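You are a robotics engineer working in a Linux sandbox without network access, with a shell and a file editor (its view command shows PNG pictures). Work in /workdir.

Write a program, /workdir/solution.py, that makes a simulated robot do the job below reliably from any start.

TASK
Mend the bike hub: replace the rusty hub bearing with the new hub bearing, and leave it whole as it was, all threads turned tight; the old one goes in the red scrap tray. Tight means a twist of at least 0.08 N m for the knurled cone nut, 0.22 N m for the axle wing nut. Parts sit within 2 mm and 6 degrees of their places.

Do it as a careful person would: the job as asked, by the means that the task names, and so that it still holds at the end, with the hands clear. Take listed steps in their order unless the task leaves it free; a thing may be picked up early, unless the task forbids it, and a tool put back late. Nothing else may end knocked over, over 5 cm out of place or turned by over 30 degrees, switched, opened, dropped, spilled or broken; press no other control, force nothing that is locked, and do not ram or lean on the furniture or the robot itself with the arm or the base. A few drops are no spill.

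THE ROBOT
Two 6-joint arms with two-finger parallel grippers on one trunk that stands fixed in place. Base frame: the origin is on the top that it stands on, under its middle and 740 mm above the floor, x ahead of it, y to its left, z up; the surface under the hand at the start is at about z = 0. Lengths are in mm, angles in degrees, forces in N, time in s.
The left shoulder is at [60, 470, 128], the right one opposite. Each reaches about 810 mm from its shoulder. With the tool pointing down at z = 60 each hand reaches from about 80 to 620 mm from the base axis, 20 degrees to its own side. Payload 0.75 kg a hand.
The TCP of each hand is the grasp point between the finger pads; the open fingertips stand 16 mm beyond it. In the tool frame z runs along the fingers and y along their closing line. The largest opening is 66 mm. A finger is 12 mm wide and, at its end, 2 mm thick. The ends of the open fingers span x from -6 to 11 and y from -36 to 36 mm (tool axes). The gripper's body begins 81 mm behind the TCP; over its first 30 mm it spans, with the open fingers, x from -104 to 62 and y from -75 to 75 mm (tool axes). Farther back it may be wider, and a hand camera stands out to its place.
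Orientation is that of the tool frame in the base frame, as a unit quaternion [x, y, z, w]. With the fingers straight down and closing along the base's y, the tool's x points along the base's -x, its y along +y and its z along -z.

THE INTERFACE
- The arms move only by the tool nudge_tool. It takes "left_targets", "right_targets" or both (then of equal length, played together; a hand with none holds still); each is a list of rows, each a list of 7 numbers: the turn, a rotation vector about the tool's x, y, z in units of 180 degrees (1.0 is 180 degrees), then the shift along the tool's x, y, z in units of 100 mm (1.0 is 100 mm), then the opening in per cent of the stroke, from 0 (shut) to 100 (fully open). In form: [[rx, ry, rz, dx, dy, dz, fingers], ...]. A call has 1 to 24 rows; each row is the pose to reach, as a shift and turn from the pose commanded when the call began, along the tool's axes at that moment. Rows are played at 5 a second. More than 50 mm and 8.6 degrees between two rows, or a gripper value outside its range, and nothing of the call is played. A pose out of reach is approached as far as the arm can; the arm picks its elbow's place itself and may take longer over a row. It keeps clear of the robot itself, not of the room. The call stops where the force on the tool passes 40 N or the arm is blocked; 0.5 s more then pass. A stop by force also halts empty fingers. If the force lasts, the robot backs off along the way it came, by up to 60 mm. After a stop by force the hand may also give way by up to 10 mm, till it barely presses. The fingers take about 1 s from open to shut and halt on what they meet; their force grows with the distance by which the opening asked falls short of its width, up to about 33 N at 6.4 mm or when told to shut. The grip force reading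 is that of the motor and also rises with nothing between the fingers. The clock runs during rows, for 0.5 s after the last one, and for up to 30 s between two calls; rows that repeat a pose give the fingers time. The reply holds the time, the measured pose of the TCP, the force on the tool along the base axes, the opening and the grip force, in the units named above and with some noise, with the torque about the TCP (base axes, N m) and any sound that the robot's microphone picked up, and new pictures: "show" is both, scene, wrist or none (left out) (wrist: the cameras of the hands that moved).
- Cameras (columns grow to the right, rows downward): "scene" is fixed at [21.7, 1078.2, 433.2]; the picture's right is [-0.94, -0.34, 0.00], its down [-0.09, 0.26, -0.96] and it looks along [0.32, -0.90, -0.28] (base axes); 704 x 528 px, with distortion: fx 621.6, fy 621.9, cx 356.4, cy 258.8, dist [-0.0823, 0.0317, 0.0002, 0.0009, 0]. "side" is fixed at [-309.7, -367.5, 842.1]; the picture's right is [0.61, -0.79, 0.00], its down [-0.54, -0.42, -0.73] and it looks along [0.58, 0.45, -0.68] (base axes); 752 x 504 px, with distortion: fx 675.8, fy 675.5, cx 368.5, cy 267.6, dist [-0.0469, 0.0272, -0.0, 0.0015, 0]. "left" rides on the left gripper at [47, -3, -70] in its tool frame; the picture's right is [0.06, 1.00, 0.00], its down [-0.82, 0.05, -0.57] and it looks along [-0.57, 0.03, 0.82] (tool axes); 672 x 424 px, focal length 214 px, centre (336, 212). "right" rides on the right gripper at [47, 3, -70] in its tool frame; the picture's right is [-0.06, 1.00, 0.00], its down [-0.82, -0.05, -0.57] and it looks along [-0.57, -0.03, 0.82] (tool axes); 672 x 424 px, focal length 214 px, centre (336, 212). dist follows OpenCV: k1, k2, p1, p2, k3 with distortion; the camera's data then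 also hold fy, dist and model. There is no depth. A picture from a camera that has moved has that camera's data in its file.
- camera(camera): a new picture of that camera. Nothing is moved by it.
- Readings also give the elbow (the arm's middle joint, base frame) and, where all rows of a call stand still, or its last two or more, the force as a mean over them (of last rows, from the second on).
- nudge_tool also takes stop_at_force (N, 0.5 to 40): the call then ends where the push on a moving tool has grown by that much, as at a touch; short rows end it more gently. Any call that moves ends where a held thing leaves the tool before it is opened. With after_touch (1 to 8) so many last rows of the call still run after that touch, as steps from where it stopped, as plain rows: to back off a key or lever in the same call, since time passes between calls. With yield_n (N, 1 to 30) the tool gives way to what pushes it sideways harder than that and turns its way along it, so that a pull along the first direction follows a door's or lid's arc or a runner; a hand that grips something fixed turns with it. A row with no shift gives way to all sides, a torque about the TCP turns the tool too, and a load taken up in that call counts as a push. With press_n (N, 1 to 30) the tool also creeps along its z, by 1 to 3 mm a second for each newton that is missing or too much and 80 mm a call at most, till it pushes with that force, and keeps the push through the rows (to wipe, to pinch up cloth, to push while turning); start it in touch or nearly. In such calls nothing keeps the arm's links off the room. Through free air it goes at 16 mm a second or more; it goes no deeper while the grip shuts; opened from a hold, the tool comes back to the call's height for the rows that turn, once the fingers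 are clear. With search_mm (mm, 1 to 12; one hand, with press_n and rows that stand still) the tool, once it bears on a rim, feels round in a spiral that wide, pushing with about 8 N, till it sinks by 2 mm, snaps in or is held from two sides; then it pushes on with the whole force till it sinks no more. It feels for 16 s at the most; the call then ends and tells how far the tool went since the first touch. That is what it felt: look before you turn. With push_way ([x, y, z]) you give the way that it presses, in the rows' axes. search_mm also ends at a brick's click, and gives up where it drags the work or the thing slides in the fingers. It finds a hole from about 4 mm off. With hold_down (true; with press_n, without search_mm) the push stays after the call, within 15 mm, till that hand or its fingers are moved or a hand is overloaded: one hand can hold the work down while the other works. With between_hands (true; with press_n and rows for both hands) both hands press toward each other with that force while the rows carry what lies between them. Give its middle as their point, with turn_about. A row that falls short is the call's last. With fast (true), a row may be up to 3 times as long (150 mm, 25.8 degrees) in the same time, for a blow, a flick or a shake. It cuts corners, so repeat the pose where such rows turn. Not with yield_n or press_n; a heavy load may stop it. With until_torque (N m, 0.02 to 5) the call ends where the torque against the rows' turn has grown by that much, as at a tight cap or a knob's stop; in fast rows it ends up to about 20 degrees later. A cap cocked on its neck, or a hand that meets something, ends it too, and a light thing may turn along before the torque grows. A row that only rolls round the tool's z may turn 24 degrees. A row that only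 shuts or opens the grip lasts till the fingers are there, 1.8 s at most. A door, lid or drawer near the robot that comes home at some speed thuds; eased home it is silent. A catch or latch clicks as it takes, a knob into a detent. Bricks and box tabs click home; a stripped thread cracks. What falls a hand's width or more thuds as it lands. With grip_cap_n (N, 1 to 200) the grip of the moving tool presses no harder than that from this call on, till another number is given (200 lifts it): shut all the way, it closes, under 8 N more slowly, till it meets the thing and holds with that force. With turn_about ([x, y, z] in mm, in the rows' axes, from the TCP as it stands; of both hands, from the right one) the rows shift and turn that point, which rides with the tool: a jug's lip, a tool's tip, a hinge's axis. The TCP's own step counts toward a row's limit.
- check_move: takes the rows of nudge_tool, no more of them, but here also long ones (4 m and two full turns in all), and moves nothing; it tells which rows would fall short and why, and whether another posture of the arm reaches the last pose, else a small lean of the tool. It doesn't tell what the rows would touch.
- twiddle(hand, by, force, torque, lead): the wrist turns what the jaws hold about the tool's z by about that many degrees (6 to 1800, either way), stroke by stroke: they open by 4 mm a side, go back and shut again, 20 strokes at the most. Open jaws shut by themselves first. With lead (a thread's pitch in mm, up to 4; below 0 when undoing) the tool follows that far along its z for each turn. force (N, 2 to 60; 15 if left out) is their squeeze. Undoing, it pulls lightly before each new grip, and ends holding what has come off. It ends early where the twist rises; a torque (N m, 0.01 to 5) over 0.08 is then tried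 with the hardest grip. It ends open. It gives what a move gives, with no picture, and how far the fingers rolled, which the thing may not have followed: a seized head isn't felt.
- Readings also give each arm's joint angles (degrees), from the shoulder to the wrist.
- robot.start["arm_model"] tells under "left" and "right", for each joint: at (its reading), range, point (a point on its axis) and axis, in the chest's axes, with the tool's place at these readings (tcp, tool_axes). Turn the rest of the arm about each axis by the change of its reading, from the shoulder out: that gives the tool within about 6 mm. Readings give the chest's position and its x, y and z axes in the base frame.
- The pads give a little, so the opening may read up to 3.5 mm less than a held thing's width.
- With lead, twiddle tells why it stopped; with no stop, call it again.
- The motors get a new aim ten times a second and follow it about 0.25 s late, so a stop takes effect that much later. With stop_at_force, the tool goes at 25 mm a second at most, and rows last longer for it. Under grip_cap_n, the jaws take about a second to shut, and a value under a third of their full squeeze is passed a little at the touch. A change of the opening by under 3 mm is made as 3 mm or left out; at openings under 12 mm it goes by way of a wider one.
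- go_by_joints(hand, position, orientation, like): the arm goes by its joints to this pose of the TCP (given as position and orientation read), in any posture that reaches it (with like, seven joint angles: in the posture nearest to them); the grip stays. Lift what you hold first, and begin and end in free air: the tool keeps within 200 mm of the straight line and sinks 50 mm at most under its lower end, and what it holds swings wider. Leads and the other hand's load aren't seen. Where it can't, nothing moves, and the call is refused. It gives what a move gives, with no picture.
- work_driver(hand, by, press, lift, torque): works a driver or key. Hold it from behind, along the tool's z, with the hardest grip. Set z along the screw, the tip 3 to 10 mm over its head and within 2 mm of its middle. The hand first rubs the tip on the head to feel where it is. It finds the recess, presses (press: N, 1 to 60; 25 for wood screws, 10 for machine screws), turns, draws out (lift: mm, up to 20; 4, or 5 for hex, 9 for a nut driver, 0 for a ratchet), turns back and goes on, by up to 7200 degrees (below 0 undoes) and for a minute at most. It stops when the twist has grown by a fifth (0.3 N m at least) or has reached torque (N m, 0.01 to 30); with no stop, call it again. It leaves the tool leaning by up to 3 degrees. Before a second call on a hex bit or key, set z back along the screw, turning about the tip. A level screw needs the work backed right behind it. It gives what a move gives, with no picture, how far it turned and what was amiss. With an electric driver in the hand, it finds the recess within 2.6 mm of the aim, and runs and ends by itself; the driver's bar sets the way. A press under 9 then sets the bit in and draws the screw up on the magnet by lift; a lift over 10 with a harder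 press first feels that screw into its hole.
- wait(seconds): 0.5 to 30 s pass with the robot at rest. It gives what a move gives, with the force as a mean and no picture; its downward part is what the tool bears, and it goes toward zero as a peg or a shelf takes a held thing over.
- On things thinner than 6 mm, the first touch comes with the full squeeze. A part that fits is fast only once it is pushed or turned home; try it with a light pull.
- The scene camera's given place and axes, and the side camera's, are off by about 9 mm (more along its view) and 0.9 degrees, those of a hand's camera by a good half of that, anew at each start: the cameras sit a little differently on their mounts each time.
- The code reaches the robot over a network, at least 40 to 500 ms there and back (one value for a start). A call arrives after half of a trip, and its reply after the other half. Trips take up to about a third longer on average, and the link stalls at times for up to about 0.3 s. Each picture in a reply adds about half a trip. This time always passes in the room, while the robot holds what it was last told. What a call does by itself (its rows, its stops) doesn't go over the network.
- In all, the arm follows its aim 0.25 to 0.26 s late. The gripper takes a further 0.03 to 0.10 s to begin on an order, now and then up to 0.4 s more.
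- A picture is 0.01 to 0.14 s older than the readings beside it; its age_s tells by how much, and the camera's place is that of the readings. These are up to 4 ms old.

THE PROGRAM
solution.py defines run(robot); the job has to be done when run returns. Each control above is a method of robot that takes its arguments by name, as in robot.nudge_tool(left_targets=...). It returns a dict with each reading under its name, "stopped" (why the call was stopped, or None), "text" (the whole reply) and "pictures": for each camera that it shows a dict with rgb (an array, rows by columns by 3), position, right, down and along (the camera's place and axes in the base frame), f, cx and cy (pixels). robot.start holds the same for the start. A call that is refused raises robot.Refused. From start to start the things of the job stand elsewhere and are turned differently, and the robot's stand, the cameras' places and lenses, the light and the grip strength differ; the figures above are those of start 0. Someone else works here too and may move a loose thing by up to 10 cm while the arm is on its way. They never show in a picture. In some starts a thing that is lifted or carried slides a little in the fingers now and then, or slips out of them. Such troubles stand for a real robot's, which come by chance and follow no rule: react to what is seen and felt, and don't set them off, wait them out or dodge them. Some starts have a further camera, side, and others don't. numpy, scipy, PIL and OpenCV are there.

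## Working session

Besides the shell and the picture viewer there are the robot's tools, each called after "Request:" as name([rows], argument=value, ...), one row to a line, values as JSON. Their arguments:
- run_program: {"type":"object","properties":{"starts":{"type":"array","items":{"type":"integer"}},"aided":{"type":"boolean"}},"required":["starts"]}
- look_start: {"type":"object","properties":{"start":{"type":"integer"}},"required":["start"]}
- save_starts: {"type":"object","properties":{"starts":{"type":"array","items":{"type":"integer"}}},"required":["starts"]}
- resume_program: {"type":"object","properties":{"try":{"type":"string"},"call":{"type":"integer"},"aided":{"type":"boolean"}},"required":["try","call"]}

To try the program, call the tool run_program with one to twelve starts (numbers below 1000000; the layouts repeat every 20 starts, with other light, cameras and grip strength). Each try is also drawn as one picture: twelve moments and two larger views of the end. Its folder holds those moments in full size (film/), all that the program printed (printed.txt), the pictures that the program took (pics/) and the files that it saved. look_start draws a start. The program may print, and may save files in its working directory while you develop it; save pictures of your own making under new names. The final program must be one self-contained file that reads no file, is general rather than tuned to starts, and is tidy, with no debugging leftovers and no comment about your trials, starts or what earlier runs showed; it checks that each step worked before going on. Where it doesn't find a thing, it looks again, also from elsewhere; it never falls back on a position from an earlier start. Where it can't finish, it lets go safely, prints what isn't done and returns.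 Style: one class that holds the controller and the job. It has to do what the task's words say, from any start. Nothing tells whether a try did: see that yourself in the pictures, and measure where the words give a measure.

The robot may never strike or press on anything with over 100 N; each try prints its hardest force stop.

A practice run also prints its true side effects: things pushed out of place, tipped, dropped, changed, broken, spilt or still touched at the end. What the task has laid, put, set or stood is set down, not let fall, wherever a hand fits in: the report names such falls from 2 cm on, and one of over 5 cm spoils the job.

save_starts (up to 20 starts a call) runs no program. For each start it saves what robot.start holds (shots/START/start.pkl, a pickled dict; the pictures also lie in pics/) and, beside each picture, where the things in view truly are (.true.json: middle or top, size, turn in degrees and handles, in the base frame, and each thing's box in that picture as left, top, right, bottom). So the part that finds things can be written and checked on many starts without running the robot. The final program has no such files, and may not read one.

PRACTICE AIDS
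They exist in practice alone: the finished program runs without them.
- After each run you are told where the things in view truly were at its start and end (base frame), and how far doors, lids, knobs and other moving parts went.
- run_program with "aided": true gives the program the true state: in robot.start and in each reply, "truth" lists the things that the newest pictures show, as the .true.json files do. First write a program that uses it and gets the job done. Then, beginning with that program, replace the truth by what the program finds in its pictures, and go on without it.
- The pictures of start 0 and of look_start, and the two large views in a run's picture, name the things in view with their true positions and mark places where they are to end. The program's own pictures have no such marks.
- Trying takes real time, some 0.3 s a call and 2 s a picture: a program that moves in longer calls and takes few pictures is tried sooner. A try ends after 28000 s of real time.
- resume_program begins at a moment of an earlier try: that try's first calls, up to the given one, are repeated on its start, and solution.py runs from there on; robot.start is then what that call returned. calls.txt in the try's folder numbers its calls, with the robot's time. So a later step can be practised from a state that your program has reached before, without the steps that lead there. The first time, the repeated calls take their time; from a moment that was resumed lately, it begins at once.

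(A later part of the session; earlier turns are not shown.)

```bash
    def hub_shape(self, without=None):
        shape = list(STAND)
        for name, height in self.stack.items():
            if name != without and not (name in ("old", "new") and "shell" in self.stack):
                known = name in self.turns and name == list(self.stack)[-1]
                shape += moved(PARTS[name].shape if known else PARTS[name].plain,
                               self.turns[name] - self.state[HUB][2] if known else 0, height)
        return shape

    def see_hub(self, view, reach=0, guess=None):
        def placed(state):
            return self.in_camera(view, self.hub_frame(state), state)
        screens = [(PARTS[self.held].shape, inverse(self.mount()) @ self.grasp)] if self.held else []
        outline, frame = self.outline(view, self.hub_shape(), screens), placed(self.state)
        if reach:
            shifts = lattice(around(reach, 1), around(reach, 1), [0]) @ frame[:3, :3].T
            guess = best_placing(view, outline, [frame], shifts)
        return self.calibrate(view, outline, placed, guess)

    def painted(self, view, name, frame):
        """The share of the part's top that has its colour, of what is in sight."""
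        colour, radius, height = PARTS[name].paint
        points = apply(frame, polar(radius, np.arange(0, 360, 15), height))
        return sample(view, view.colours[colour], points).sum() / max(sample(view, view.clear, points).sum(), 6)

    def match(self, view, name, frame, shifts, spread, screens=()):
        """Seeks a part near a frame of the room, in any turn. Returns its frame and how well it fits."""
        outline, seen = self.outline(view, PARTS[name].shape, screens), self.in_camera(view, frame)
        shifts = shifts @ seen[:3, :3].T
        for span, step in PARTS[name].turn_steps or [(0, 1)]:
            seen = best_placing(view, outline, [seen @ upright(0, 0, 0, turn) for turn in around(span / 2, step)], shifts)
            shifts = np.zeros((1, 3))
        spread = np.array([*spread, 3 if PARTS[name].turn_steps else 0.01])
        step, _, share = fit_edges(view, outline, seen, np.diag(spread ** 2))
        seen = seen @ nudge(step)
        frame = inverse(self.in_camera(view)) @ seen
        self.note("match", name, frame[:3, 3], turn_of(frame), step, share, self.painted(view, name, seen))
        return upright(*frame[:3, 3], turn_of(frame)), share * (self.painted(view, name, seen) > 0.4)

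    def see_loose(self, view, name, reach=4):
        """Checks that a part lies where it is believed to, and refines that place."""
        shifts = lattice(around(reach, 0.8), around(reach, 0.8), [0])
        frame, share = self.match(view, name, self.loose[name], shifts, (2, 2, 1, 0.3, 0.3))
        if share > 0.6:
            self.loose[name] = frame
        return share > 0.6

    def see_on_axle(self, view, name, low, high):
        """Checks that a part is the top one on the axle, between two heights, and notes its height and turn."""
        shifts = lattice(around(1, 1), around(1, 1), around((high - low) / 2, 1))
        frame, share = self.match(view, name, upright(*self.axle, (low + high) / 2, self.turns.get(name, 0)), shifts,
                                  (1, 1, 2, 0.3, 0.3), [(STAND[-4:], self.in_camera(view, self.hub_frame()))])
        if share > 0.55:
            self.turns[name] = turn_of(frame)
            return self.sighted_height(view, name, frame)
        return None

    def sighted_height(self, view, name, frame):
        return frame[2, 3]

    def see_held(self, view):
        """Measures how the part sits in the fingers."""
        name, camera = self.held, self.mount()
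        outline, frame = self.outline(view, PARTS[name].shape), inverse(camera) @ self.first_grasp
        spin_spread = 3 if PARTS[name].turn_steps else 0.01
        step, _, share = fit_edges(view, outline, frame, np.diag(np.square([1, 1, 0.8, 1, 1, spin_spread])))
        self.note("held", name, (camera @ frame @ nudge(step))[:3, 3], step, share, self.gap)
        if share < 0.7 or np.linalg.norm(step[:3]) > 1.5:
            pad = pose((2, 0, 12))
            frames = [inverse(camera) @ pad @ nudge([0, 0, 0, 0, lean, 0]) @ inverse(pad) @ self.first_grasp for lean in around(24, 4)]
            slid = best_placing(view, outline, frames, lattice(around(8, 0.8), [0], around(8, 0.8)) @ camera[:3, :3])
            further, _, better = fit_edges(view, outline, slid, np.diag(np.square([1.5, 1.5, 1.5, 3, 3, spin_spread])))
            self.note("held wide", (camera @ slid @ nudge(further))[:3, 3], step_of(inverse(frame) @ slid @ nudge(further)), better)
            if better > share + 0.03:
                frame, step, share = slid, further, better
                self.first_grasp = camera @ frame @ nudge(step)
        if share > 0.5:
            self.grasp = camera @ frame @ nudge(step)
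        return share > 0.5

    # ------------------------------------------------------------ finding

    def gold_spots(self, view):
        """Where the cone nut may be: gold patches of its size, with table round them."""
        count, _, stats, centres = cv2.connectedComponentsWithStats(
            cv2.morphologyEx((view.colours["gold"] & view.clear).astype(np.uint8), cv2.MORPH_CLOSE, np.ones((9, 9))))
        camera, spots = inverse(self.in_camera(view)), []
        for (_, _, wide, tall, area), centre in zip(stats[1:], centres[1:]):
            ray = camera[:3, :3] @ [*((centre - view.centre) / view.f), 1]
            depth = (PARTS["cone"].seat + 8 - camera[2, 3]) / min(ray[2], -1e-3)
            spot = camera[:3, 3] + ray * depth
            ground = self.in_camera(view, upright(*spot[:2]))
            table = sample(view, view.colours["table"], apply(ground, polar(90, np.arange(0, 360, 10), 0))).mean()
            if 25 < max(wide, tall) * depth / view.f < 75 and table > 0.3:
                spots.append((area * table, spot[:2]))
        return [spot for _, spot in sorted(spots, key=lambda found: -found[0])]

    def lock_on_hub(self, view, spot):
        """Finds the nuts and the stand's plate apart, as the camera's lean is still unknown, and then the whole."""
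        frame = self.in_camera(view, upright(*spot))
        nuts = [body for name in ("cone", "spacer", "wing") for body in moved(PARTS[name].plain, 0, PARTS[name].seat)]
        top = best_placing(view, self.outline(view, nuts), [frame], lattice(around(10, 1), around(10, 1), [0]) @ frame[:3, :3].T)
        screens = [(self.hub_shape()[len(STAND):], top)]
        plate = best_placing(view, self.outline(view, STAND[:6], screens), [top @ upright(0, 0, 0, turn) for turn in around(90, 5)],
                             lattice(around(20, 1.6), around(20, 1.6), [0]) @ frame[:3, :3].T)
        lean = np.cross(UP, unit(apply(inverse(plate) @ top, UP * 140)))
        foot = inverse(self.in_camera(view)) @ plate
        self.state[HUB] = *foot[:2, 3], turn_of(foot)
        return self.see_hub(view, guess=plate @ pose(turn=rot(lean)))

    def find_hub(self):
        for place in SURVEY_PLACES:
            self.travel(pose((*place, SURVEY_HEIGHT), hand_turn(self.outward(np.array(place)))), opening=66)
            view = self.look()
            self.see_fingers(view)
            if any(self.lock_on_hub(view, spot) for spot in self.gold_spots(view)[:3]):
                return view
        raise RuntimeError("the hub was not found")

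    def spot_part(self, view, name):
        """Seeks a part on the whole table in one view."""
        colour, radius, height = PARTS[name].paint
        camera, angles = self.in_camera(view), np.arange(0, 360, 30)
        places = np.c_[lattice(around(300, 3), around(300, 3)) + self.tool_at(view.joints)[:2, 3], np.zeros(201 ** 2)]
        painted = sample(view, view.colours[colour], apply(camera, places[:, None] + polar(radius, angles, height))).mean(1)
        places, painted = places[painted > 0.5], painted[painted > 0.5]
        outside = polar(PARTS[name].radius + 9, angles, height / 2)
        score = painted + sample(view, view.colours["table"], apply(camera, places[:, None] + outside)).mean(1)
        for other in [frame[:2, 3] for key, frame in self.loose.items() if key != name]:
            score[np.linalg.norm(places[:, :2] - other, axis=1) < 12] = 0
        found = []
        while len(found) < 4 and len(score) and score.max() > 1.05:
            place = places[score.argmax()]
            score[np.linalg.norm(places - place, axis=1) < 18] = 0
            found.append(self.match(view, name, pose(place), lattice(around(6, 1), around(6, 1), [0]), (2, 2, 0.5, 0.3, 0.3)))
        return max(found, key=lambda match: match[1], default=(None, 0))

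    def seek_part(self, name, near):
        """Looks for a part from above, first round the place where it was last known."""
        self.loose.pop(name, None)
        for place in [near, near, near, *np.array(SURVEY_PLACES)]:
            heading = self.outward(place) + wrap(turn_of(self.tool) - self.outward(place) + 120 + 60, 360) - 60
            self.travel(pose((*place, 260), hand_turn(heading)), opening=66)
            frame, share = self.spot_part(self.look(), name)
            if share > 0.7:
                self.loose[name] = frame
                return
        raise RuntimeError(f"the {PARTS[name].label} was not found")

    def spot_tray(self, views):
        """Finds the tray as the red oblong of the right size."""
        points = np.dstack([MAP_CELLS, np.full(MAP_SIZE[:2], TRAY.rim - 3)])
        red, table = (np.any([sample(view, view.colours[colour], apply(self.in_camera(view), points)) for view in views], 0)
                      for colour in ("red", "table"))
        labels, count = ndimage.label(ndimage.binary_opening(red & ~table, iterations=2))
        for label in range(1, count + 1):
            centre, sides, turn = cv2.minAreaRect(MAP_CELLS[labels == label].astype(np.float32))
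            self.note("tray", centre, sides, turn)
            if np.abs(np.sort(sides)[::-1] - TRAY.half * 2).max() < 22:
                self.tray = upright(*centre, 0, turn + 90 * (sides[0] < sides[1]))
                return True
        return False

    # ------------------------------------------------------------ room to move

    def map_heights(self, views):
        """Whatever lies in front of bare table or tray in some view is free; the rest may be taken."""
        self.heights = np.full(MAP_SIZE[:2], MAP_STEP[2] * MAP_SIZE[2])
        for view in views:
            bare = ndimage.binary_closing(view.colours["table"] | view.colours["red"], iterations=2)
            for height in np.arange(MAP_SIZE[2]) * MAP_STEP[2]:
                open_cells = self.heights > height
                points = np.c_[MAP_CELLS[open_cells], np.full(open_cells.sum(), height)]
                self.heights[open_cells] = np.where(sample(view, bare, apply(self.in_camera(view), points)), height, self.heights[open_cells])
        self.heights[np.linalg.norm(MAP_CELLS - self.axle, axis=2) < 72] = 0
        for frame in self.loose.values():
            self.heights[np.linalg.norm(MAP_CELLS - frame[:2, 3], axis=2) < 26] = 0
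        self.heights = ndimage.grey_opening(self.heights, (4, 4))

    def room_map(self, without=()):
        """The distance from each cell of space to the nearest thing."""
        heights = self.heights.astype(float)
        posts = TRUNK + [(frame[:2, 3], PARTS[name].radius, PARTS[name].height)
                         for name, frame in self.loose.items() if name not in without]
        cells = np.dstack([MAP_CELLS, np.zeros(MAP_SIZE[:2])])
        if "hub" not in without:
            posts += [(self.axle, 5, AXLE_TIP)] + [(self.axle, PARTS[name].radius, height + PARTS[name].height)
                                                   for name, height in self.stack.items()]
            for body in STAND[:2]:
                inside = (np.abs(apply(inverse(self.hub_frame()), cells)[..., :2]) < body["outline"][0] + 1).all(2)
                heights = np.maximum(heights, inside * (body["high"] + 4))
        if self.tray is not None:
            inset = (TRAY.half - np.abs(apply(inverse(self.tray), cells)[..., :2])).min(2)
            heights = np.maximum(heights, ((inset > -3) & ((inset < 8) | ("tray" not in without))) * TRAY.rim)
        for place, radius, top in posts:
            heights = np.maximum(heights, (np.linalg.norm(MAP_CELLS - place, axis=2) < radius + 1) * top)
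        return ndimage.distance_transform_edt(heights[..., None] <= np.arange(MAP_SIZE[2]) * MAP_STEP[2], MAP_STEP)

    @staticmethod
    def room_at(rooms, points):
        return ndimage.map_coordinates(rooms, ((points - MAP_START) / MAP_STEP).T, order=1, mode="nearest") - 2

    def roomiest(self, targets, opening, rooms):
        """Of some poses, the reachable one that leaves the hand most room and is least awkward; and that room."""
        points = hand_points(opening)
        room = np.array([self.room_at(rooms, apply(target, points)).min() for target in targets])
        awkward = [0.25 * tilt_of(target) + 0.02 * abs(wrap(turn_of(target) - self.outward(target[:3, 3]))) for target in targets]
        for index in np.argsort(awkward - np.minimum(room, 20) - np.minimum(room, 8)):
            target = targets[index]
            joints = self.reach(target)
            if joints is not None and abs(joints[5]) < ROLL_END + 5 and self.solve(raised(target, max(280 - target[2, 3], 0)), joints) is not None:
                return target, room[index]
        return None, -1

    def grip_pose(self, name, frame, heading, tilt=0.0):
        turn = hand_turn(heading, tilt)
        pad = turn @ (0 if PARTS[name].pitch else 2, 0, 12)
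        lowest = min((turn @ (x, 0, 16))[2] for x in (-2, 8))
        return pose(frame[:3, 3] + (-pad[0], -pad[1], PARTS[name].tip - lowest), turn)

    def choose_grip(self, name, frame, tilts, without):
        first, step = PARTS[name].grips
        targets = [self.grip_pose(name, frame, turn_of(frame) + first + heading, tilt)
                   for heading in np.arange(0, 360, step) for tilt in tilts]
        target, room = self.roomiest(targets, PARTS[name].opening, self.room_map(without))
        if target is None:
            raise RuntimeError(f"the {PARTS[name].label} is out of reach")
        self.note("grip", name, turn_of(target), tilt_of(target), room)
        return turn_of(target) - turn_of(frame) * (step > 15), tilt_of(target)

    def holding_poses(self, place, turns):
        """The tool's poses that hold the part upright at a place, in these turns."""
        return [upright(*place, turn) @ inverse(self.grasp) for turn in turns]

    def choose_spot(self):
        """The tool's pose that sets the held part on a free spot of the table."""
        rooms, radius = self.room_map(), PARTS[self.held].radius
        spots = np.c_[lattice(around(320, 16), around(320, 16)) + self.axle, np.zeros(41 ** 2)]
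        room = self.room_at(rooms, spots) - radius
        score = (np.minimum(room, 50) - 0.2 * np.maximum(np.linalg.norm(spots[:, :2] - self.axle, axis=1), 150)
                 - 0.1 * np.maximum(np.linalg.norm(spots[:, :2] - self.pivots[0][:2], axis=1), 480))
        if "new" in self.loose:
            score += 0.3 * np.minimum(np.linalg.norm(spots - self.loose["new"][:3, 3], axis=1), 130)
        for index in [index for index in np.argsort(-score) if room[index] > 15][:150]:
            passage = np.linspace((*self.axle, CRUISE_HEIGHT), spots[index] + UP * CRUISE_HEIGHT, 12)[4:]
            if self.room_at(rooms, passage).min() > 20:
                target, clear = self.roomiest(self.holding_poses(spots[index], range(0, 360, 30)), PARTS[self.held].opening, rooms)
                if clear > 18:
                    return target
        raise RuntimeError("there is no free spot on the table")

    # ------------------------------------------------------------ handling

    def gripped(self, name):
        return abs(self.gap - PARTS[name].width) < 4

    def grip(self, name, frame):
        """Shuts the fingers on a part that stands at `frame`."""
        self.fingers(0)
        if not self.gripped(name):
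            raise RuntimeError(f"the fingers missed the {PARTS[name].label}")
        self.grasp = inverse(self.tool) @ frame
        self.grasp[1, 3] = 0
        self.first_grasp = self.grasp

    def check_load(self):
        """Looks, and makes sure that the part is still in the fingers."""
        view = self.look()
        if not self.gripped(self.held) or not self.see_held(view):
            raise RuntimeError(f"the {PARTS[self.held].label} is not held as it should be")
        return view

    def pick_up(self, name):
        """Takes a part from the table, wherever it lies by now."""
        if name not in self.loose:
            self.seek_part(name, self.tool[:2, 3])
        for _ in range(4):
            heading, tilt = self.choose_grip(name, self.loose[name], (0, 15, 28, 38), [name])

            def target():
                return self.grip_pose(name, self.loose[name], heading + turn_of(self.loose[name]) * (PARTS[name].grips[1] > 15), tilt)
            self.travel(raised(target(), 35), PARTS[name].opening)
            if self.see_loose(self.look(), name, 9):
                self.go(raised(target(), 5), 10)
                self.settle(raised(target(), 4), 1.5, 2, 2)
                if self.see_loose(self.look(), name):
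                    break
            self.seek_part(name, self.loose[name][:2, 3])
        else:
            raise RuntimeError(f"the {PARTS[name].label} could not be approached")
        self.settle(target(), 1.2, 0.8)
        self.grip(name, self.loose[name])
        self.held = name
        del self.loose[name]
        self.rise(30, 10)
        self.check_load()

    def set_down(self, target):
        """Lowers the held part till it stands, lets go and looks at where it is."""
        name = self.held
        self.go(raised(target, 8), 15)
        self.settle(raised(target, 6), 2.5, 3, 2)
        self.go(raised(target, -3.5), 4, free=False)
        if not self.gripped(name):
            raise RuntimeError(f"the {PARTS[name].label} slipped out")
        if self.tool[2, 3] > target[2, 3] + 6:
            raise RuntimeError(f"the {PARTS[name].label} met something on its way down")
        frame = self.tool @ self.grasp
        self.note("set down", name, frame[:3, 3], self.reply["left_wrist_force"])
        self.loose[name] = upright(*frame[:3, 3], turn_of(frame))
        self.let_go(PARTS[name].opening)
        self.rise(35)
        return self.look()

    def park(self):
        name, target = self.held, self.choose_spot()
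        place = target @ self.grasp
        self.travel(raised(target, 40))
        self.check_load()
        if not self.see_loose(self.set_down(place @ inverse(self.grasp)), name, 6):
            self.seek_part(name, place[:2, 3])

    def find_tray(self):
        places = list(np.array(SURVEY_PLACES[::-1], float))
        if self.tray is not None:
            places = [self.tray[:2, 3] + offset for offset in ((0, 0), (-20, 90), (60, 0))] + places
        for place in places:
            above = pose((*place, 240), hand_turn(self.outward(place), 5))
            if self.reach(above) is not None:
                self.travel(above)
                if self.spot_tray([self.look()]):
                    return
        raise RuntimeError("the scrap tray was not found")

    def scrap(self):
        """Lays the held bearing in the tray."""
        self.find_tray()
        places = apply(self.tray, lattice((0, -25, 25), (0,), (TRAY.floor,)))
        targets = [target for place in places for target in self.holding_poses(place, range(0, 360, 15))]
        target, room = self.roomiest(targets, 40, self.room_map(["tray"]))
        if target is None:
            raise RuntimeError("the scrap tray is out of reach")
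        self.note("scrap", target[:3, 3], turn_of(target), room)
        place = target @ self.grasp
        self.travel(raised(target, 45))
        view = self.check_load()
        floor = apply(self.in_camera(view, place), polar(26, np.arange(0, 360, 15), 0))
        if sample(view, view.colours["table"], floor).mean() > 0.1 or not sample(view, view.colours["red"], floor).any():
            raise RuntimeError("the scrap tray has moved")
        self.see_loose(self.set_down(place @ inverse(self.grasp)), "old", 6)

    # ------------------------------------------------------------ at the axle

    def on_axle(self, name):
        return upright(*self.axle, self.stack[name], self.turns.get(name, 0))

    def close_in(self, name, way):
        """Brings the open fingers round the top part; for a nut, with the wrist set for a stroke this way."""
        this = PARTS[name]
        if this.pitch:
            heading, tilt = self.outward(self.axle) - way * (ROLL_END - 2 if this.grips[1] == 15 else 70), 0
        else:
            heading, tilt = self.choose_grip(name, self.on_axle(name), (38,) if name in ("old", "new") else (0,), ["hub"])
            heading += turn_of(self.on_axle(name)) * (this.grips[1] > 15)

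        def target():
            fitting = wrap(self.turns.get(name, 0) + this.grips[0] - heading, this.grips[1]) if this.grips[1] > 15 else 0
            return self.grip_pose(name, self.on_axle(name), heading + fitting, tilt)
        self.travel(raised(target(), 30), this.opening)
        view = self.look()
        if self.see_on_axle(view, name, self.stack[name], self.stack[name]) is None:
            raise RuntimeError(f"the {this.label} is not on the axle as expected")
        self.see_hub(view)
        if abs(wrap(turn_of(target()) - turn_of(self.tool))) > 20:
            self.travel(raised(target(), 30))
        self.go(raised(target(), 3), 10)
        self.settle(raised(target(), 2), 1.5, 2, 2)
        self.see_hub(self.look())
        self.settle(target(), 0.8, 0.9)

    def regrip(self, name, back):
        """Opens, rolls back and shuts on the nut again at its present height."""
        self.fingers(PARTS[name].opening)
        self.roll(back)
        self.settle(self.grip_pose(name, self.on_axle(name), turn_of(self.tool)), 1.0, 0.9, 4)
        self.grip(name, self.on_axle(name))

    def pulls_free(self):
        """Pulls lightly at the gripped nut; if it is fast, the hand goes back."""
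        start, order = self.tool, self.order
        self.aim = self.joints.copy()
        for by, least in ((7, 3.5), (13, 9)):
            self.go(raised(start, by), 4, free=False)
            self.note("pull", self.tool[2, 3] - start[2, 3], self.reply["left_wrist_force"], self.gap)
            if self.tool[2, 3] - start[2, 3] < least:
                self.go(start, 6, free=False)
                return False
        return True

    def unscrew(self, name):
        this = PARTS[name]
        self.tight.discard(name)
        for _ in range(int(11 * 360 / this.stroke)):
            angle = min(this.stroke, ROLL_END - self.joints[5])
            rise = min(this.pitch * angle / 360, this.entry + 0.5 - self.stack[name])
            self.roll(angle, rise)
            self.stack[name] += rise
            self.note("undo", self.stack[name], self.tool[:3, 3] - [*self.axle, 0], self.joints[5], self.reply["left_moment"][2], self.reply["left_wrist_force"], self.gap)
            self.grasp = self.first_grasp = pose((0, 0, self.tool[2, 3] - self.stack[name])) @ pose(turn=self.grasp[:3, :3])
            if self.stack[name] > this.entry - 0.3 * this.pitch and self.pulls_free():
                return
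            self.turns[name] = turn_of(self.tool) + this.stroke
            self.regrip(name, -this.stroke)
        raise RuntimeError(f"the {this.label} does not come off")

    def take_off(self, name):
        """Takes the top part off the axle."""
        this = PARTS[name]
        self.close_in(name, +1)
        self.grip(name, self.on_axle(name))
        if this.pitch:
            self.unscrew(name)
        self.held = name
        del self.stack[name]
        self.aim = self.joints.copy()
        lifted = upright(*self.axle, AXLE_TIP + 25, turn_of(self.tool @ self.grasp))
        clear = pose(lifted[:3, 3] - self.tool[:3, :3] @ self.grasp[:3, 3], self.tool[:3, :3])
        if not self.go(clear, 5 if name in ("old", "new") else 8, free=False):
            raise RuntimeError(f"the {this.label} sticks on the axle")
        self.note("lifted", self.held_height, self.reply["left_wrist_force"], self.gap)
        self.see_hub(self.check_load())

    def over_axle(self, height, turn):
        """The tool's pose that holds the part on the axle's line; a nut is held with the tool upright."""
        target = self.holding_poses((*self.axle, height), [turn])[0]
        if PARTS[self.held].pitch:
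            level = hand_turn(self.outward(self.axle) + ROLL_END - 2)
            return pose((*self.axle, height) - level @ self.grasp[:3, 3], level)
        return target

    def aim_over_axle(self, turn):
        this = PARTS[self.held]
        self.travel(self.over_axle(AXLE_TIP + 24, turn))
        self.see_hub(self.check_load())
        for height in this.stops:
            self.go(self.over_axle(height + 1, turn), 8)
            self.settle(self.over_axle(height + 1, turn), 1.2, 2, 2)
            self.see_hub(self.check_load())
            self.settle(self.over_axle(height, turn), 0.55, 2)
            self.note("aimed", (self.tool @ self.grasp)[:3, 3] - [*self.axle, 0], tilt_of(self.tool @ self.grasp))

    def lower(self, height, turn, pace=4.0):
        """Lowers the held part along the axle toward a height; returns by how much it stays above."""
        self.go(self.over_axle(height, turn), pace, free=False)
        self.note("lower", height, (self.tool @ self.grasp)[:3, 3] - [*self.axle, 0], self.reply["left_wrist_force"], self.gap)
        return self.held_height - height

    def choose_turn(self):
        name = self.held
        turns = self.turns["shell"] + np.arange(0, 360, 120) if name in ("shell", "sprocket") else np.arange(0, 360, 15)
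        target, _ = self.roomiest(self.holding_poses((*self.axle, max(PARTS[name].seat, 100)), turns),
                                  PARTS[name].opening, self.room_map(["hub"]))
        if target is None:
            raise RuntimeError("the axle is out of reach")
        return turn_of(target @ self.grasp)

    def slide_on(self):
        """Slides the held part down the axle; the shell drives the bearing home before it."""
        name, this, turn = self.held, PARTS[self.held], self.choose_turn()
        rest = BEARING_STEP if name == "new" else this.seat
        self.aim_over_axle(turn)
        if self.lower(this.stops[-1] - 11, turn) > 5:
            raise RuntimeError(f"the {this.label} does not go on")
        if name == "shell":
            self.lower(rest + 4, turn, 6)
            for push in range(6, 27, 4):
                before = self.held_height
                self.lower(rest - push, turn)
                if self.held_height < rest + 2 and before - self.held_height < 1:
                    break
        else:
            self.lower(rest - 4, turn, 5)
        height = self.held_height
        if height > rest + 3.5:
            raise RuntimeError(f"the {this.label} does not go all the way down")
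        self.stack[name], self.turns[name] = rest, turn
        if name == "shell":
            self.stack["new"] = PARTS["new"].seat
        self.let_go(this.opening)

    def start_thread(self):
        """Sets the held nut on its thread and turns it till it is fast."""
        name, this = self.held, PARTS[self.held]
        self.aim_over_axle(0)
        if self.lower(this.entry - 4.5, 0) > 6.5:
            raise RuntimeError(f"the {this.label} does not go on")
        angle = self.joints[5] + ROLL_END
        self.roll(-angle, -this.pitch * angle / 360, until_torque=0.25)
        self.note("started", (self.tool @ self.grasp)[:3, 3] - [*self.axle, 0], self.joints[5], self.reply["left_moment"][2], self.reply["left_wrist_force"], self.reply["stopped"])
        if self.pulls_free() or not self.gripped(name):
            raise RuntimeError(f"the thread of the {this.label} did not take")
        self.stack[name], self.turns[name] = this.entry - this.pitch * angle / 360, turn_of(self.tool @ self.grasp)
        self.held = None
        self.regrip(name, this.stroke)

    def twist(self):
        """The twist on the nut, less the wrist's own friction."""
        return self.reply["left_moment"][2] - self.idle_twist

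    def wrench(self, name):
        """Turns on in small steps; tells whether the nut resists with the twist asked for."""
        twists = []
        while self.joints[5] > -ROLL_END - 6 and len(twists) < 36:
            self.roll(-2.5)
            twists.append(self.twist())
            self.note("wrench", self.joints[5], self.order[5] - self.joints[5], twists[-1], self.tool[:3, 3] - [*self.axle, 0], self.gap)
            if len(twists) > 1 and min(twists[-2:]) > PARTS[name].twist:
                return True
            if len(twists) > 7 and max(twists[-6:]) < 0.06:
                return False
        return len(twists) == 36 and np.median(twists[-20:]) > 0.65 * PARTS[name].twist

    def screw_down(self, name):
        """Runs the gripped nut down its thread and tightens it."""
        this, idle = PARTS[name], []
        for _ in range(int(12 * 360 / this.stroke)):
            start, near = self.joints[5], self.stack[name] < this.seat + 1.4 * this.pitch
            angle = min(this.stroke, start + ROLL_END)
            ran = self.roll(-angle, -this.pitch * angle / 360, until_torque=0.12 if near else 0.25)
            self.stack[name] = max(self.stack[name] + this.pitch * (self.joints[5] - start) / 360, this.seat)
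            self.note("screw", self.stack[name], self.tool[:3, 3] - [*self.axle, 0], self.joints[5], self.reply["left_moment"][2], self.reply["left_wrist_force"], self.gap, ran)
            if ran and not near:
                idle.append(self.reply["left_moment"][2])
                self.idle_twist = np.clip(np.median(idle), 0, 0.15)
            if (not ran or self.twist() > 0.12) and self.wrench(name):
                self.let_go(this.opening)
                return
            if self.joints[5] + this.stroke < ROLL_END + 5 or this.grips[1] == 15:
                self.regrip(name, min(this.stroke, ROLL_END - self.joints[5]))
        raise RuntimeError(f"the {this.label} does not get tight")

    def check_seat(self, name):
        """Backs off and makes sure that the part sits where it should."""
        rest = BEARING_STEP if name == "new" else PARTS[name].seat
        self.rise(35)
        view = self.look()
        height = self.see_on_axle(view, name, rest - 2, rest + 14)
        self.note("seat", name, height)
        if height is None or height > rest + 3:
            raise RuntimeError(f"the {PARTS[name].label} is not in its place")
        self.stack[name] = rest
        self.see_hub(view)

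    # ------------------------------------------------------------ the job

    def survey(self):
        """Finds the hub, calibrates the arm round it and maps the table."""
        self.see_fingers(self.last_view(), 15)
        self.clear_right_hand()
        views, seen = [self.find_hub()], 0
        for side, tilt, back, height in ((100, 0, 0, 300), (70, 25, 55, 205), (0, 25, 55, 200), (-70, 25, 55, 200), (-110, 0, 0, 300)):
            heading = self.outward(self.axle) + side
            self.travel(pose(polar(-back, heading, height) + [*self.axle, 0], hand_turn(heading, tilt)))
            views.append(self.look())
            self.see_fingers(views[-1])
            seen += self.see_hub(views[-1], 14)
        if seen < 3:
            raise RuntimeError("the hub could not be measured")
        self.spot_tray(views)
        frame, share = max((self.spot_part(view, "new") for view in views), key=lambda match: match[1])
        if share > 0.7:
            self.loose["new"] = frame
        else:
            self.seek_part("new", self.axle)
        self.map_heights(views)

    def remove(self, name):
        if name in self.stack:
            self.take_off(name)
        elif not self.held:
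            self.pick_up(name)
        if name == "old":
            self.scrap()
        else:
            self.park()

    def install(self, name):
        this = PARTS[name]
        if name not in self.stack:
            if not self.held:
                self.pick_up(name)
            if this.pitch:
                self.start_thread()
            else:
                self.slide_on()
        if this.pitch:
            self.screw_down(name)
        self.check_seat(name)

    def mend(self):
        self.survey()
        for name in OVER_BEARING[::-1] + ["old"]:
            self.remove(name)
        for name in ["new"] + OVER_BEARING:
            self.install(name)
        self.rise(70)


def run(robot):
    HubMender(robot).mend()
E
cat > dev/rig.py <<'E'
import os, pickle, time, cv2, numpy as np, traceback, sys
np.set_printoptions(precision=2, suppress=True, linewidth=220)
import job
from job import *
class Spy:
    def __init__(s, robot, n=0): s._r=robot; s.n=n; s.start=robot.start; s.Refused=robot.Refused; s.log=[]; s.f=open('trace.txt','w'); s.t0=time.time()
    def __getattr__(s,k):
        fn=getattr(s._r,k)
        def call(**kw):
            r=fn(**kw); s.n+=1
            s.log.append((s.n,k,kw,{a:b for a,b in r.items() if a!='pictures'}))
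            if 'left_position' in r:
                extra=[l for l in r['text'].split('\n') if not l.startswith(('t:','left_','right_','chest','left joints','right joints','stops so'))]
                s.f.write(f"{s.n} {k} t={r['t']} w={time.time()-s.t0:.0f} {({a:(len(b) if 'targets' in a else b) for a,b in kw.items()})} p={r['left_position']} F={r['left_wrist_force']} M={r['left_moment']} gap={r['left_finger_gap']},{r['left_gripper_force']} q={r['left_joint angles']} {extra}\n"); s.f.flush()
            else: s.f.write(f"{s.n} {k} {r}\n")
            return r
        return call
def overlay(rgb,drawn,scale=3,box=(196,0,476,300)):
    x0,y0,x1,y1=box
    im=cv2.resize(np.ascontiguousarray(rgb[y0:y1,x0:x1,::-1]),None,fx=scale,fy=scale,interpolation=cv2.INTER_CUBIC)
    for px,m in drawn:
        for p,g in zip(px,m): cv2.circle(im,tuple(np.clip(np.round(((p-[x0,y0]+.5)*scale-.5)*4),-1e5,1e5).astype(int).tolist()),4,(0,255,255) if g else (255,0,255),-1,cv2.LINE_AA,2)
    return im
def fmt(a):
    if isinstance(a,(float,np.floating)): return '%.2f'%a
    if isinstance(a,tuple) and a and isinstance(a[0],float): return str(np.array(a))
    return str(a)
class Dev(HubMender):
    quiet=False
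    def __init__(s,robot):
        s.views=[]
        if robot.start['t']>0:
            d=pickle.load(open(open('/workdir/resume.txt').read().strip(),'rb')); n=d.pop('_n'); s.__dict__.update(d); s.robot=Spy(robot,n); s.resumed=True; print('resumed at',n,robot.start['t'],s.reply['t'])
        else:
            s.resumed=False; HubMender.__init__(s,Spy(robot))
    def note(s,*a):
        if not s.quiet: print(f"[{getattr(s.robot,'n','')}]",*[fmt(x) for x in a],flush=True)
    def last_view(s):
        v=HubMender.last_view(s); v.drawn=[]
        s.views.append(dict(n=getattr(s.robot,'n',0),snap=s.snapshot(),drawn=v.drawn,picture={k:s.reply['pictures']['left'][k] for k in ('rgb','f','cx','cy')})); return v
    def snapshot(s):
        d={k:v for k,v in s.__dict__.items() if k not in ('robot','views','resumed')}; d['reply']={k:v for k,v in s.reply.items() if k not in('pictures',)}; d['_n']=getattr(s.robot,'n',0)
        if d.get('heights') is not None: d['heights']=d['heights'].astype(np.int16)
        return pickle.dumps(d)
    def mark(s,name):
        open(f'mark_{s.robot.n}.pkl','wb').write(s.snapshot()); print('MARK',name,s.robot.n,'t',s.reply['t'],'wall %.0f'%(time.time()-s.robot.t0),'cpu %.0f'%time.process_time(),flush=True)
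    def remove(s,name): s.mark('remove '+name); return HubMender.remove(s,name)
    def install(s,name): s.mark('install '+name); return HubMender.install(s,name)
    def dump(s):
        for v in s.views: v['picture']=dict(v['picture'],rgb=cv2.imencode('.png',v['picture']['rgb'])[1])
        pickle.dump(s.views,open('views.pkl','wb')); pickle.dump(s.robot.log,open('log.pkl','wb'))
def views_of(run):
    import glob
    V=pickle.load(open(sorted(glob.glob(f'/workdir/runs/{run}*'))[-1]+'/views.pkl','rb'))
    for v in V: v['picture']['rgb']=cv2.imdecode(v['picture']['rgb'],1)
    return V
def restore(v,c=None):
    """controller and view as at the time of a picture; with c given, only its readings are replaced"""
    d=pickle.loads(v['snap'])
    if c is None:
        c=Dev.__new__(Dev); c.__dict__.update(d); c.views=[]; c.robot=SimpleNamespace(n=v['n'])
    else: c.reply=d['reply']; c.joints=d['joints']; c.robot.n=v['n']
    c.reply['pictures']={'left':v['picture']}
    return c
E
cat > show.py <<'E'
import sys; sys.path.insert(0,'/workdir/dev')
from rig import *; from tools import sheet
V=views_of(sys.argv[1]); print([v['n'] for v in V])
sel=sys.argv[2] if len(sys.argv)>2 else 'all'
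if '-' in sel: a,b=map(int,sel.split('-')); V=[v for v in V if a<=v['n']<=b]
elif sel!='all': V=[v for v in V if v['n'] in [int(a) for a in sel.split(',')]]
sc=float(sys.argv[3]) if len(sys.argv)>3 else 2
box=(0,0,672,424) if len(sys.argv)>4 and sys.argv[4]=='full' else tuple(int(a) for a in sys.argv[4].split(',')) if len(sys.argv)>4 else (216,20,456,280)
sheet([overlay(v['picture']['rgb'],[] if len(sys.argv)>5 else v['drawn'],sc,box) for v in V],'tmp/a.png',max(1,min(len(V),int(1950/((box[2]-box[0])*sc)))),labels=[v['n'] for v in V])
E
cat > tmp/t1.py <<'E'
import sys; sys.path.insert(0,'/workdir/dev'); sys.path.insert(0,'/workdir/tmp'); sys.path.insert(0,'/workdir')
from rig import *; from lay import truth; from tools import sheet
os.chdir('/workdir/tmp'); ims=[]
for s in range(20):
    st=pickle.load(open(f'/workdir/shots/{s}/start.pkl','rb')); T=truth(s); hub=[t for k,t in T.items() if 'wing' in k or 'sprocket' in k][0]['centre'][:2]
    c=Dev(SimpleNamespace(start=st,Refused=Exception)); c.quiet=True; t0=time.time()
    ok=c.see_fingers(c.last_view(),15); v=c.last_view(); t1=time.time(); sp=c.gold_spots(v); c.quiet=False
    lock=[c.lock_on_hub(v,p) for p in sp[:1]]; t2=time.time(); f,sh=c.spot_part(v,'new'); t3=time.time()
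    print(s,ok,c.state[MOUNT],'hub',hub,sp,lock,c.state[HUB],'new',T['new hub bearing']['centre'],None if f is None else f[:2,3],sh,'t %.1f %.1f %.1f'%(t1-t0,t2-t1,t3-t2))
    ims.append(overlay(st['pictures']['left']['rgb'],v.drawn,1.6,(100,0,400,180)))
sheet(ims,'a.png',4,labels=list(range(20)))
E
python3 tmp/t1.py
```

```text
[0] calibrate [-0.16 -1.74 -2.79 -1.7  -0.91  0.2 ] 0.74
[0] match new [201.27 132.83   0.02] 0.00 [ 0.67 -0.11  0.02 -0.    0.01 -0.  ] 0.72 1.00
[0] match new [279.24 142.04  -0.03] -0.00 [-0.35  0.1  -0.03  0.    0.    0.  ] 0.38 0.62
[0] match new [224.21 139.44  -0.02] 0.00 [-1.38 -0.5  -0.02  0.   -0.01  0.  ] 0.31 0.92
[0] match new [245.67 141.83  -0.01] -0.00 [ 1.08 -1.12 -0.01  0.01  0.    0.  ] 0.38 0.79
0 True [-3.67 -6.66  3.51  0.02  0.01  0.31] hub [260.0, 100.0] [array([259.56,  91.15])] [True] [253.49  94.51   0.47] new [209.0, 139.0, 5.0] [201.27 132.83] 0.725 t 0.2 0.2 0.1
[0] match new [230.36 156.1   -0.07] 0.00 [-0.24  0.72 -0.07  0.01 -0.02  0.  ] 0.82 1.00
[0] match new [242.85 408.75  -0.01] -0.00 [ 0.24 -0.63 -0.01  0.    0.   -0.  ] 0.38 0.54
[0] match new [251.16 495.69  -0.06] -0.00 [ 0.55 -2.68 -0.06  0.01  0.   -0.  ] 0.50 0.54
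1 True [-0.25  5.76 -0.82 -0.35  0.08  0.  ] hub [160.0, 150.0] [] [] [0. 0. 0.] new [220.0, 123.0, 5.0] [230.36 156.1 ] 0.825 t 0.2 0.0 0.0
[0] match new [244.08 190.64  -0.11] 0.00 [-0.53  2.52 -0.11 -0.02  0.01 -0.  ] 0.39 0.58
[0] match new [273.39 276.12  -0.13] -0.00 [-0.23  4.   -0.13 -0.   -0.    0.  ] 0.34 0.50
2 True [ 0.61  0.26 11.83 -0.01  0.18  0.29] hub [110.0, 50.0] [] [] [0. 0. 0.] new [96.0, -90.0, 5.0] [244.08 190.64] 0.3875 t 0.2 0.0 0.0
[0] match new [234.04 333.52  -0.01] 0.00 [ 0.56 -0.31 -0.01  0.   -0.    0.  ] 0.42 0.88
[0] match new [251.32 420.03   0.08] -0.00 [ 0.85  2.21  0.08 -0.   -0.01  0.  ] 0.35 0.92
3 True [-1.68  3.44  1.51 -0.31  0.09 -0.3 ] hub [160.0, 100.0] [] [] [0. 0. 0.] new [65.0, 60.0, 5.0] [234.04 333.52] 0.425 t 0.2 0.0 0.0
[0] calibrate [  0.4    0.06 -15.33   2.15  -5.53   0.94] 0.72
[0] match new [247.5   48.43   0.01] 0.00 [ 0.32  0.32  0.01 -0.01  0.   -0.  ] 0.36 1.00
[0] match new [171.63 185.03  -0.04] -0.00 [ 0.44  0.93 -0.04 -0.01 -0.01  0.  ] 0.25 0.71
[0] match new [225.68 187.7   -0.03] 0.00 [ 0.49  0.6  -0.03 -0.   -0.    0.  ] 0.39 0.62
[0] match new [227.44  92.09  -0.04] 0.00 [ 0.26 -0.01 -0.04  0.01 -0.    0.  ] 0.47 0.54
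4 True [ 8.04  3.88 -3.28  0.23  0.16  0.52] hub [210.0, 150.0] [array([241.87, 149.59])] [True] [201.32 140.46   0.43] new [256.0, 60.0, 5.0] [227.44  92.09] 0.475 t 0.2 0.2 0.1
[0] calibrate [-0.15  1.51  8.2  -3.31  0.01 -2.29] 0.73
[0] match new [237.46 240.29  -0.04] 0.00 [-0.79  1.42 -0.04  0.   -0.    0.  ] 0.31 0.79
[0] match new [290.52 244.87  -0.05] 0.00 [-0.73  0.99 -0.05  0.01 -0.    0.  ] 0.30 0.67
[0] match new [257.52 242.56   0.02] -0.00 [ 1.27 -1.32  0.02  0.01  0.    0.  ] 0.29 0.92
[0] match new [293.35 204.18   0.01] -0.00 [ 1.1  -0.7   0.01  0.    0.    0.  ] 0.25 0.75
5 True [ 1.7  -1.7  -5.88 -0.31  0.5   0.  ] hub [260.0, 200.0] [array([264.92, 183.96])] [True] [267.56 196.5    3.63] new [176.0, 149.0, 5.0] [237.46 240.29] 0.3125 t 0.2 0.2 0.1
[0] calibrate [  2.6    0.78 -12.11   1.92  -0.38   2.88] 0.73
[0] match new [343.06 -93.92  -0.02] 0.00 [-2.54 -0.93 -0.02  0.02 -0.01  0.  ] 0.62 0.71
[0] match new [181.91  92.47  -0.03] -0.00 [-0.68  1.46 -0.03 -0.   -0.01  0.  ] 0.30 0.75
[0] match new [235.6   94.85  -0.02] 0.00 [ 1.01  0.83 -0.02 -0.    0.    0.  ] 0.45 0.79
[0] match new [201.51  93.82  -0.  ] -0.00 [ 0.92 -1.19 -0.    0.    0.    0.  ] 0.41 0.92
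6 True [-1.   -2.4  -0.67  0.27  0.04 -0.2 ] hub [210.0, 50.0] [array([217.65,  58.  ])] [True] [211.11  47.51   2.01] new [333.0, -95.0, 5.0] [343.06 -93.92] 0.625 t 0.2 0.2 0.1
[0] calibrate [-0.77  0.61 -4.63 -0.3  -0.82 -0.46] 0.75
[0] match new [263.82 108.33   0.01] -0.00 [ 0.    0.32  0.01 -0.01 -0.   -0.  ] 0.53 1.00
[0] match new [177.3  192.75  -0.02] -0.00 [-1.51  0.74 -0.02 -0.   -0.01  0.  ] 0.34 0.79
[0] match new [231.84 193.67  -0.03] -0.00 [ 0.03  1.66 -0.03 -0.   -0.    0.  ] 0.40 0.62
[0] match new [180.68 174.67  -0.02] 0.00 [ 0.86  0.66 -0.02 -0.    0.    0.  ] 0.42 1.00
7 True [-2.17  1.71 12.53  0.3   0.3  -0.04] hub [210.0, 150.0] [array([212.19, 150.73])] [True] [205.15 147.34  -0.28] new [268.0, 112.0, 5.0] [263.82 108.33] 0.525 t 0.2 0.2 0.1
[0] calibrate [-0.53  0.79 -4.35  1.12  1.02 -1.35] 0.72
[0] match new [238.35 195.4   -0.04] 0.00 [-0.31  0.4  -0.04  0.   -0.    0.  ] 0.39 0.62
[0] match new [186.82 191.95  -0.03] -0.00 [-0.84  1.95 -0.03 -0.01 -0.01  0.  ] 0.35 0.88
[0] match new [238.93 170.18   0.01] -0.00 [-0.74  0.18  0.01 -0.   -0.   -0.  ] 0.54 1.00
[0] match new [218.67 193.15   0.  ] 0.00 [ 1.01  0.15  0.   -0.    0.   -0.  ] 0.38 0.96
8 True [ 2.47 -1.95 -1.67  0.18  0.08  0.14] hub [210.0, 150.0] [array([211.79, 157.24])] [True] [215.07 147.06   3.82] new [173.0, 15.0, 5.0] [238.93 170.18] 0.5375 t 0.2 0.2 0.1
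[0] match new [269.84 262.35  -0.05] 0.00 [-2.29 -3.25 -0.05  0.01 -0.01  0.  ] 0.42 0.58
[0] match new [288.34 342.53   0.01] -0.00 [ 0.22 -0.06  0.01  0.    0.   -0.  ] 0.46 0.67
9 True [-0.41  2.4  -6.89 -0.27  0.21 -0.42] hub [160.0, 100.0] [] [] [0. 0. 0.] new [109.0, 130.0, 5.0] [288.34 342.53] 0.4625 t 0.2 0.0 0.0
[0] calibrate [-0.41 -0.38 -3.06 -1.51  0.94 -2.15] 0.78
[0] match new [365.5   59.69   0.01] -0.00 [-0.02  0.44  0.01 -0.01 -0.01 -0.  ] 0.60 1.00
[0] match new [230.08 193.41  -0.04] 0.00 [-0.44  2.16 -0.04 -0.    0.    0.  ] 0.41 0.79
[0] match new [284.55 193.92  -0.04] 0.00 [ 0.02  0.67 -0.04 -0.    0.01  0.  ] 0.39 0.58
[0] match new [229.46 161.7   -0.01] 0.00 [-1.07 -0.56 -0.01  0.   -0.    0.  ] 0.36 0.79
10 True [-6.46 -0.99  5.76 -0.26  0.15  0.04] hub [260.0, 150.0] [array([248.95, 144.87])] [True] [256.45 147.71  -1.59] new [368.0, 67.0, 5.0] [365.5   59.69] 0.6 t 0.2 0.2 0.1
11 True [-1.39 -1.14  5.11  0.13 -0.06 -0.01] hub [160.0, 150.0] [] [] [0. 0. 0.] new [185.0, 236.0, 5.0] None 0 t 0.2 0.0 0.0
[0] calibrate [ 0.31 -0.5  -1.88 -1.06  1.52 -0.65] 0.77
[0] match new [211.04 182.17   0.02] -0.00 [-0.25 -0.03  0.02 -0.   -0.   -0.  ] 0.84 1.00
[0] match new [229.89 142.07  -0.04] 0.00 [-0.4   0.87 -0.04  0.   -0.    0.  ] 0.39 0.83
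[0] match new [283.26 143.09  -0.03] -0.00 [-0.03  0.88 -0.03  0.    0.    0.  ] 0.44 0.50
[0] match new [249.96 143.2    0.01] -0.00 [ 0.67 -1.01  0.01  0.    0.    0.  ] 0.30 0.92
12 True [ 0.32  2.13  5.92 -0.02  0.3  -0.13] hub [260.0, 100.0] [array([248.59,  97.28])] [True] [256.58  96.15  -0.39] new [214.0, 185.0, 5.0] [211.04 182.17] 0.8375 t 0.2 0.3 0.1
[0] calibrate [ 0.18  0.41 -4.73  1.86  0.67 -0.78] 0.80
[0] match new [238.37 199.46  -0.04] -0.00 [-0.27  1.03 -0.04 -0.   -0.    0.  ] 0.39 0.58
[0] match new [217.92 199.25  -0.02] -0.00 [ 2.29 -0.17 -0.02  0.    0.01  0.  ] 0.29 0.88
[0] match new [184.33 198.69  -0.03] -0.00 [-0.31  0.27 -0.03 -0.   -0.01  0.  ] 0.30 0.86
[0] match new [194.72  70.04   0.01] 0.00 [-0.92  0.62  0.01 -0.01  0.   -0.  ] 0.79 0.88
13 True [-4.54  8.66 10.08  0.36  0.17 -0.14] hub [210.0, 150.0] [array([212.8 , 168.11])] [True] [211.43 153.15  -0.83] new [195.0, 68.0, 5.0] [194.72  70.04] 0.7875 t 0.2 0.2 0.1
[0] calibrate [ 0.77  0.19 -6.08  0.83 -0.12  0.45] 0.79
[0] match new [213.22 169.76   0.01] 0.00 [-0.01 -0.29  0.01 -0.    0.   -0.  ] 0.82 1.00
[0] match new [234.11 142.3   -0.04] -0.00 [-0.12  1.25 -0.04  0.    0.    0.  ] 0.33 0.83
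[0] match new [287.22 143.29  -0.06] 0.00 [-0.01  2.24 -0.06 -0.    0.    0.  ] 0.45 0.67
[0] match new [269.26 143.72  -0.  ] -0.00 [ 0.03 -0.33 -0.    0.    0.    0.  ] 0.35 0.96
14 True [-3.    7.76  0.28 -0.06  0.37 -0.52] hub [260.0, 100.0] [array([261.25, 108.38])] [True] [261.07  96.43   0.32] new [213.0, 173.0, 5.0] [213.22 169.76] 0.825 t 0.2 0.3 0.1
[0] calibrate [ -0.29   0.47 -15.57   1.11  -1.44  -1.84] 0.71
[0] match new [177.49  94.69  -0.03] 0.00 [-0.3  -0.04 -0.03  0.   -0.    0.  ] 0.36 0.79
[0] match new [231.38  93.58  -0.04] 0.00 [-0.41  0.85 -0.04 -0.    0.    0.  ] 0.47 0.58
[0] match new [134.86 144.36   0.02] -0.00 [ 0.07  0.62  0.02  0.    0.   -0.  ] 1.00 1.00
[0] match new [197.07  94.71  -0.01] -0.00 [ 0.28 -1.03 -0.01  0.    0.    0.  ] 0.39 0.88
15 True [  0.85  -5.11 -11.53   0.18   0.16   0.35] hub [210.0, 50.0] [array([212.21,  52.89])] [True] [203.46  47.82  -1.58] new [140.0, 144.0, 5.0] [134.86 144.36] 1.0 t 0.2 0.2 0.1
[0] match new [287.65 150.54   0.05] 0.00 [ 0.29  0.57  0.05 -0.03  0.   -0.  ] 0.50 1.00
[0] match new [333.79 314.49  -0.  ] -0.00 [ 0.42 -0.48 -0.    0.    0.    0.  ] 0.41 0.71
[0] match new [373.25 396.66   0.01] 0.00 [ 0.89 -0.31  0.01  0.   -0.    0.  ] 0.55 0.79
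16 True [-10.07   3.61  -2.41   0.12  -0.3    0.37] hub [160.0, 200.0] [] [] [0. 0. 0.] new [306.0, 201.0, 5.0] [373.25 396.66] 0.55 t 0.2 0.0 0.0
[0] calibrate [ -4.03  -0.36 -25.02   2.94   5.12  -2.12] 0.52
[0] match new [239.46 269.36  -0.03] -0.00 [ 0.41  1.4  -0.03 -0.   -0.    0.  ] 0.36 0.62
[0] match new [239.05 237.68   0.  ] -0.00 [ 1.   -1.28  0.    0.    0.    0.  ] 0.35 0.83
[0] match new [218.17 269.06  -0.01] -0.00 [-0.88  1.1  -0.01 -0.   -0.    0.  ] 0.39 0.92
[0] match new [243.91 183.31  -0.06] 0.00 [-0.14  1.34 -0.06  0.   -0.    0.  ] 0.50 0.38
17 True [-1.38 -0.04 13.4  -0.21  0.12 -0.59] hub [210.0, 200.0] [array([229.83, 220.65])] [False] [215.63 222.65   5.  ] new [128.0, 24.0, 5.0] [218.17 269.06] 0.3875 t 0.2 0.2 0.1
[0] calibrate [ 1.01 -0.41 -5.39  1.18 -1.89 -1.86] 0.72
[0] match new [341.97  -9.4    0.01] -0.00 [-0.42 -0.19  0.01 -0.   -0.01 -0.  ] 0.59 1.00
[0] match new [232.35 145.44  -0.04] -0.00 [-0.03 -0.34 -0.04 -0.   -0.    0.  ] 0.35 0.67
[0] match new [236.8   51.86  -0.04] 0.00 [-0.58  0.08 -0.04  0.   -0.    0.  ] 0.42 0.71
[0] match new [231.43 128.06  -0.01] 0.00 [ 0.05  3.27 -0.01 -0.01  0.    0.  ] 0.41 0.75
18 True [-1.33 -2.21 -6.48  0.1   0.11 -0.4 ] hub [260.0, 100.0] [array([262.74,  99.68])] [True] [261.33 100.05   3.07] new [334.0, -13.0, 5.0] [341.97  -9.4 ] 0.5875 t 0.2 0.2 0.1
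[0] calibrate [ 0.   -0.89 -3.53 -0.83 -0.86  1.86] 0.78
[0] match new [337.68  81.29   0.02] -0.00 [-0.08 -0.19  0.02 -0.01 -0.01 -0.  ] 0.64 1.00
[0] match new [233.15 139.58  -0.04] -0.00 [-0.61  0.1  -0.04  0.01  0.    0.  ] 0.31 0.75
[0] match new [284.51 142.26  -0.02] -0.00 [ 0.75 -0.22 -0.02  0.01  0.    0.  ] 0.46 0.58
[0] match new [252.52 139.53   0.02] -0.00 [ 0.77 -0.95  0.02  0.    0.   -0.  ] 0.41 1.00
19 True [ 2.44  0.59 -3.87 -0.13  0.44 -0.47] hub [260.0, 100.0] [array([264.89,  97.04])] [True] [260.83  93.67   1.69] new [335.0, 85.0, 5.0] [337.68  81.29] 0.6375 t 0.2 0.3 0.1
```

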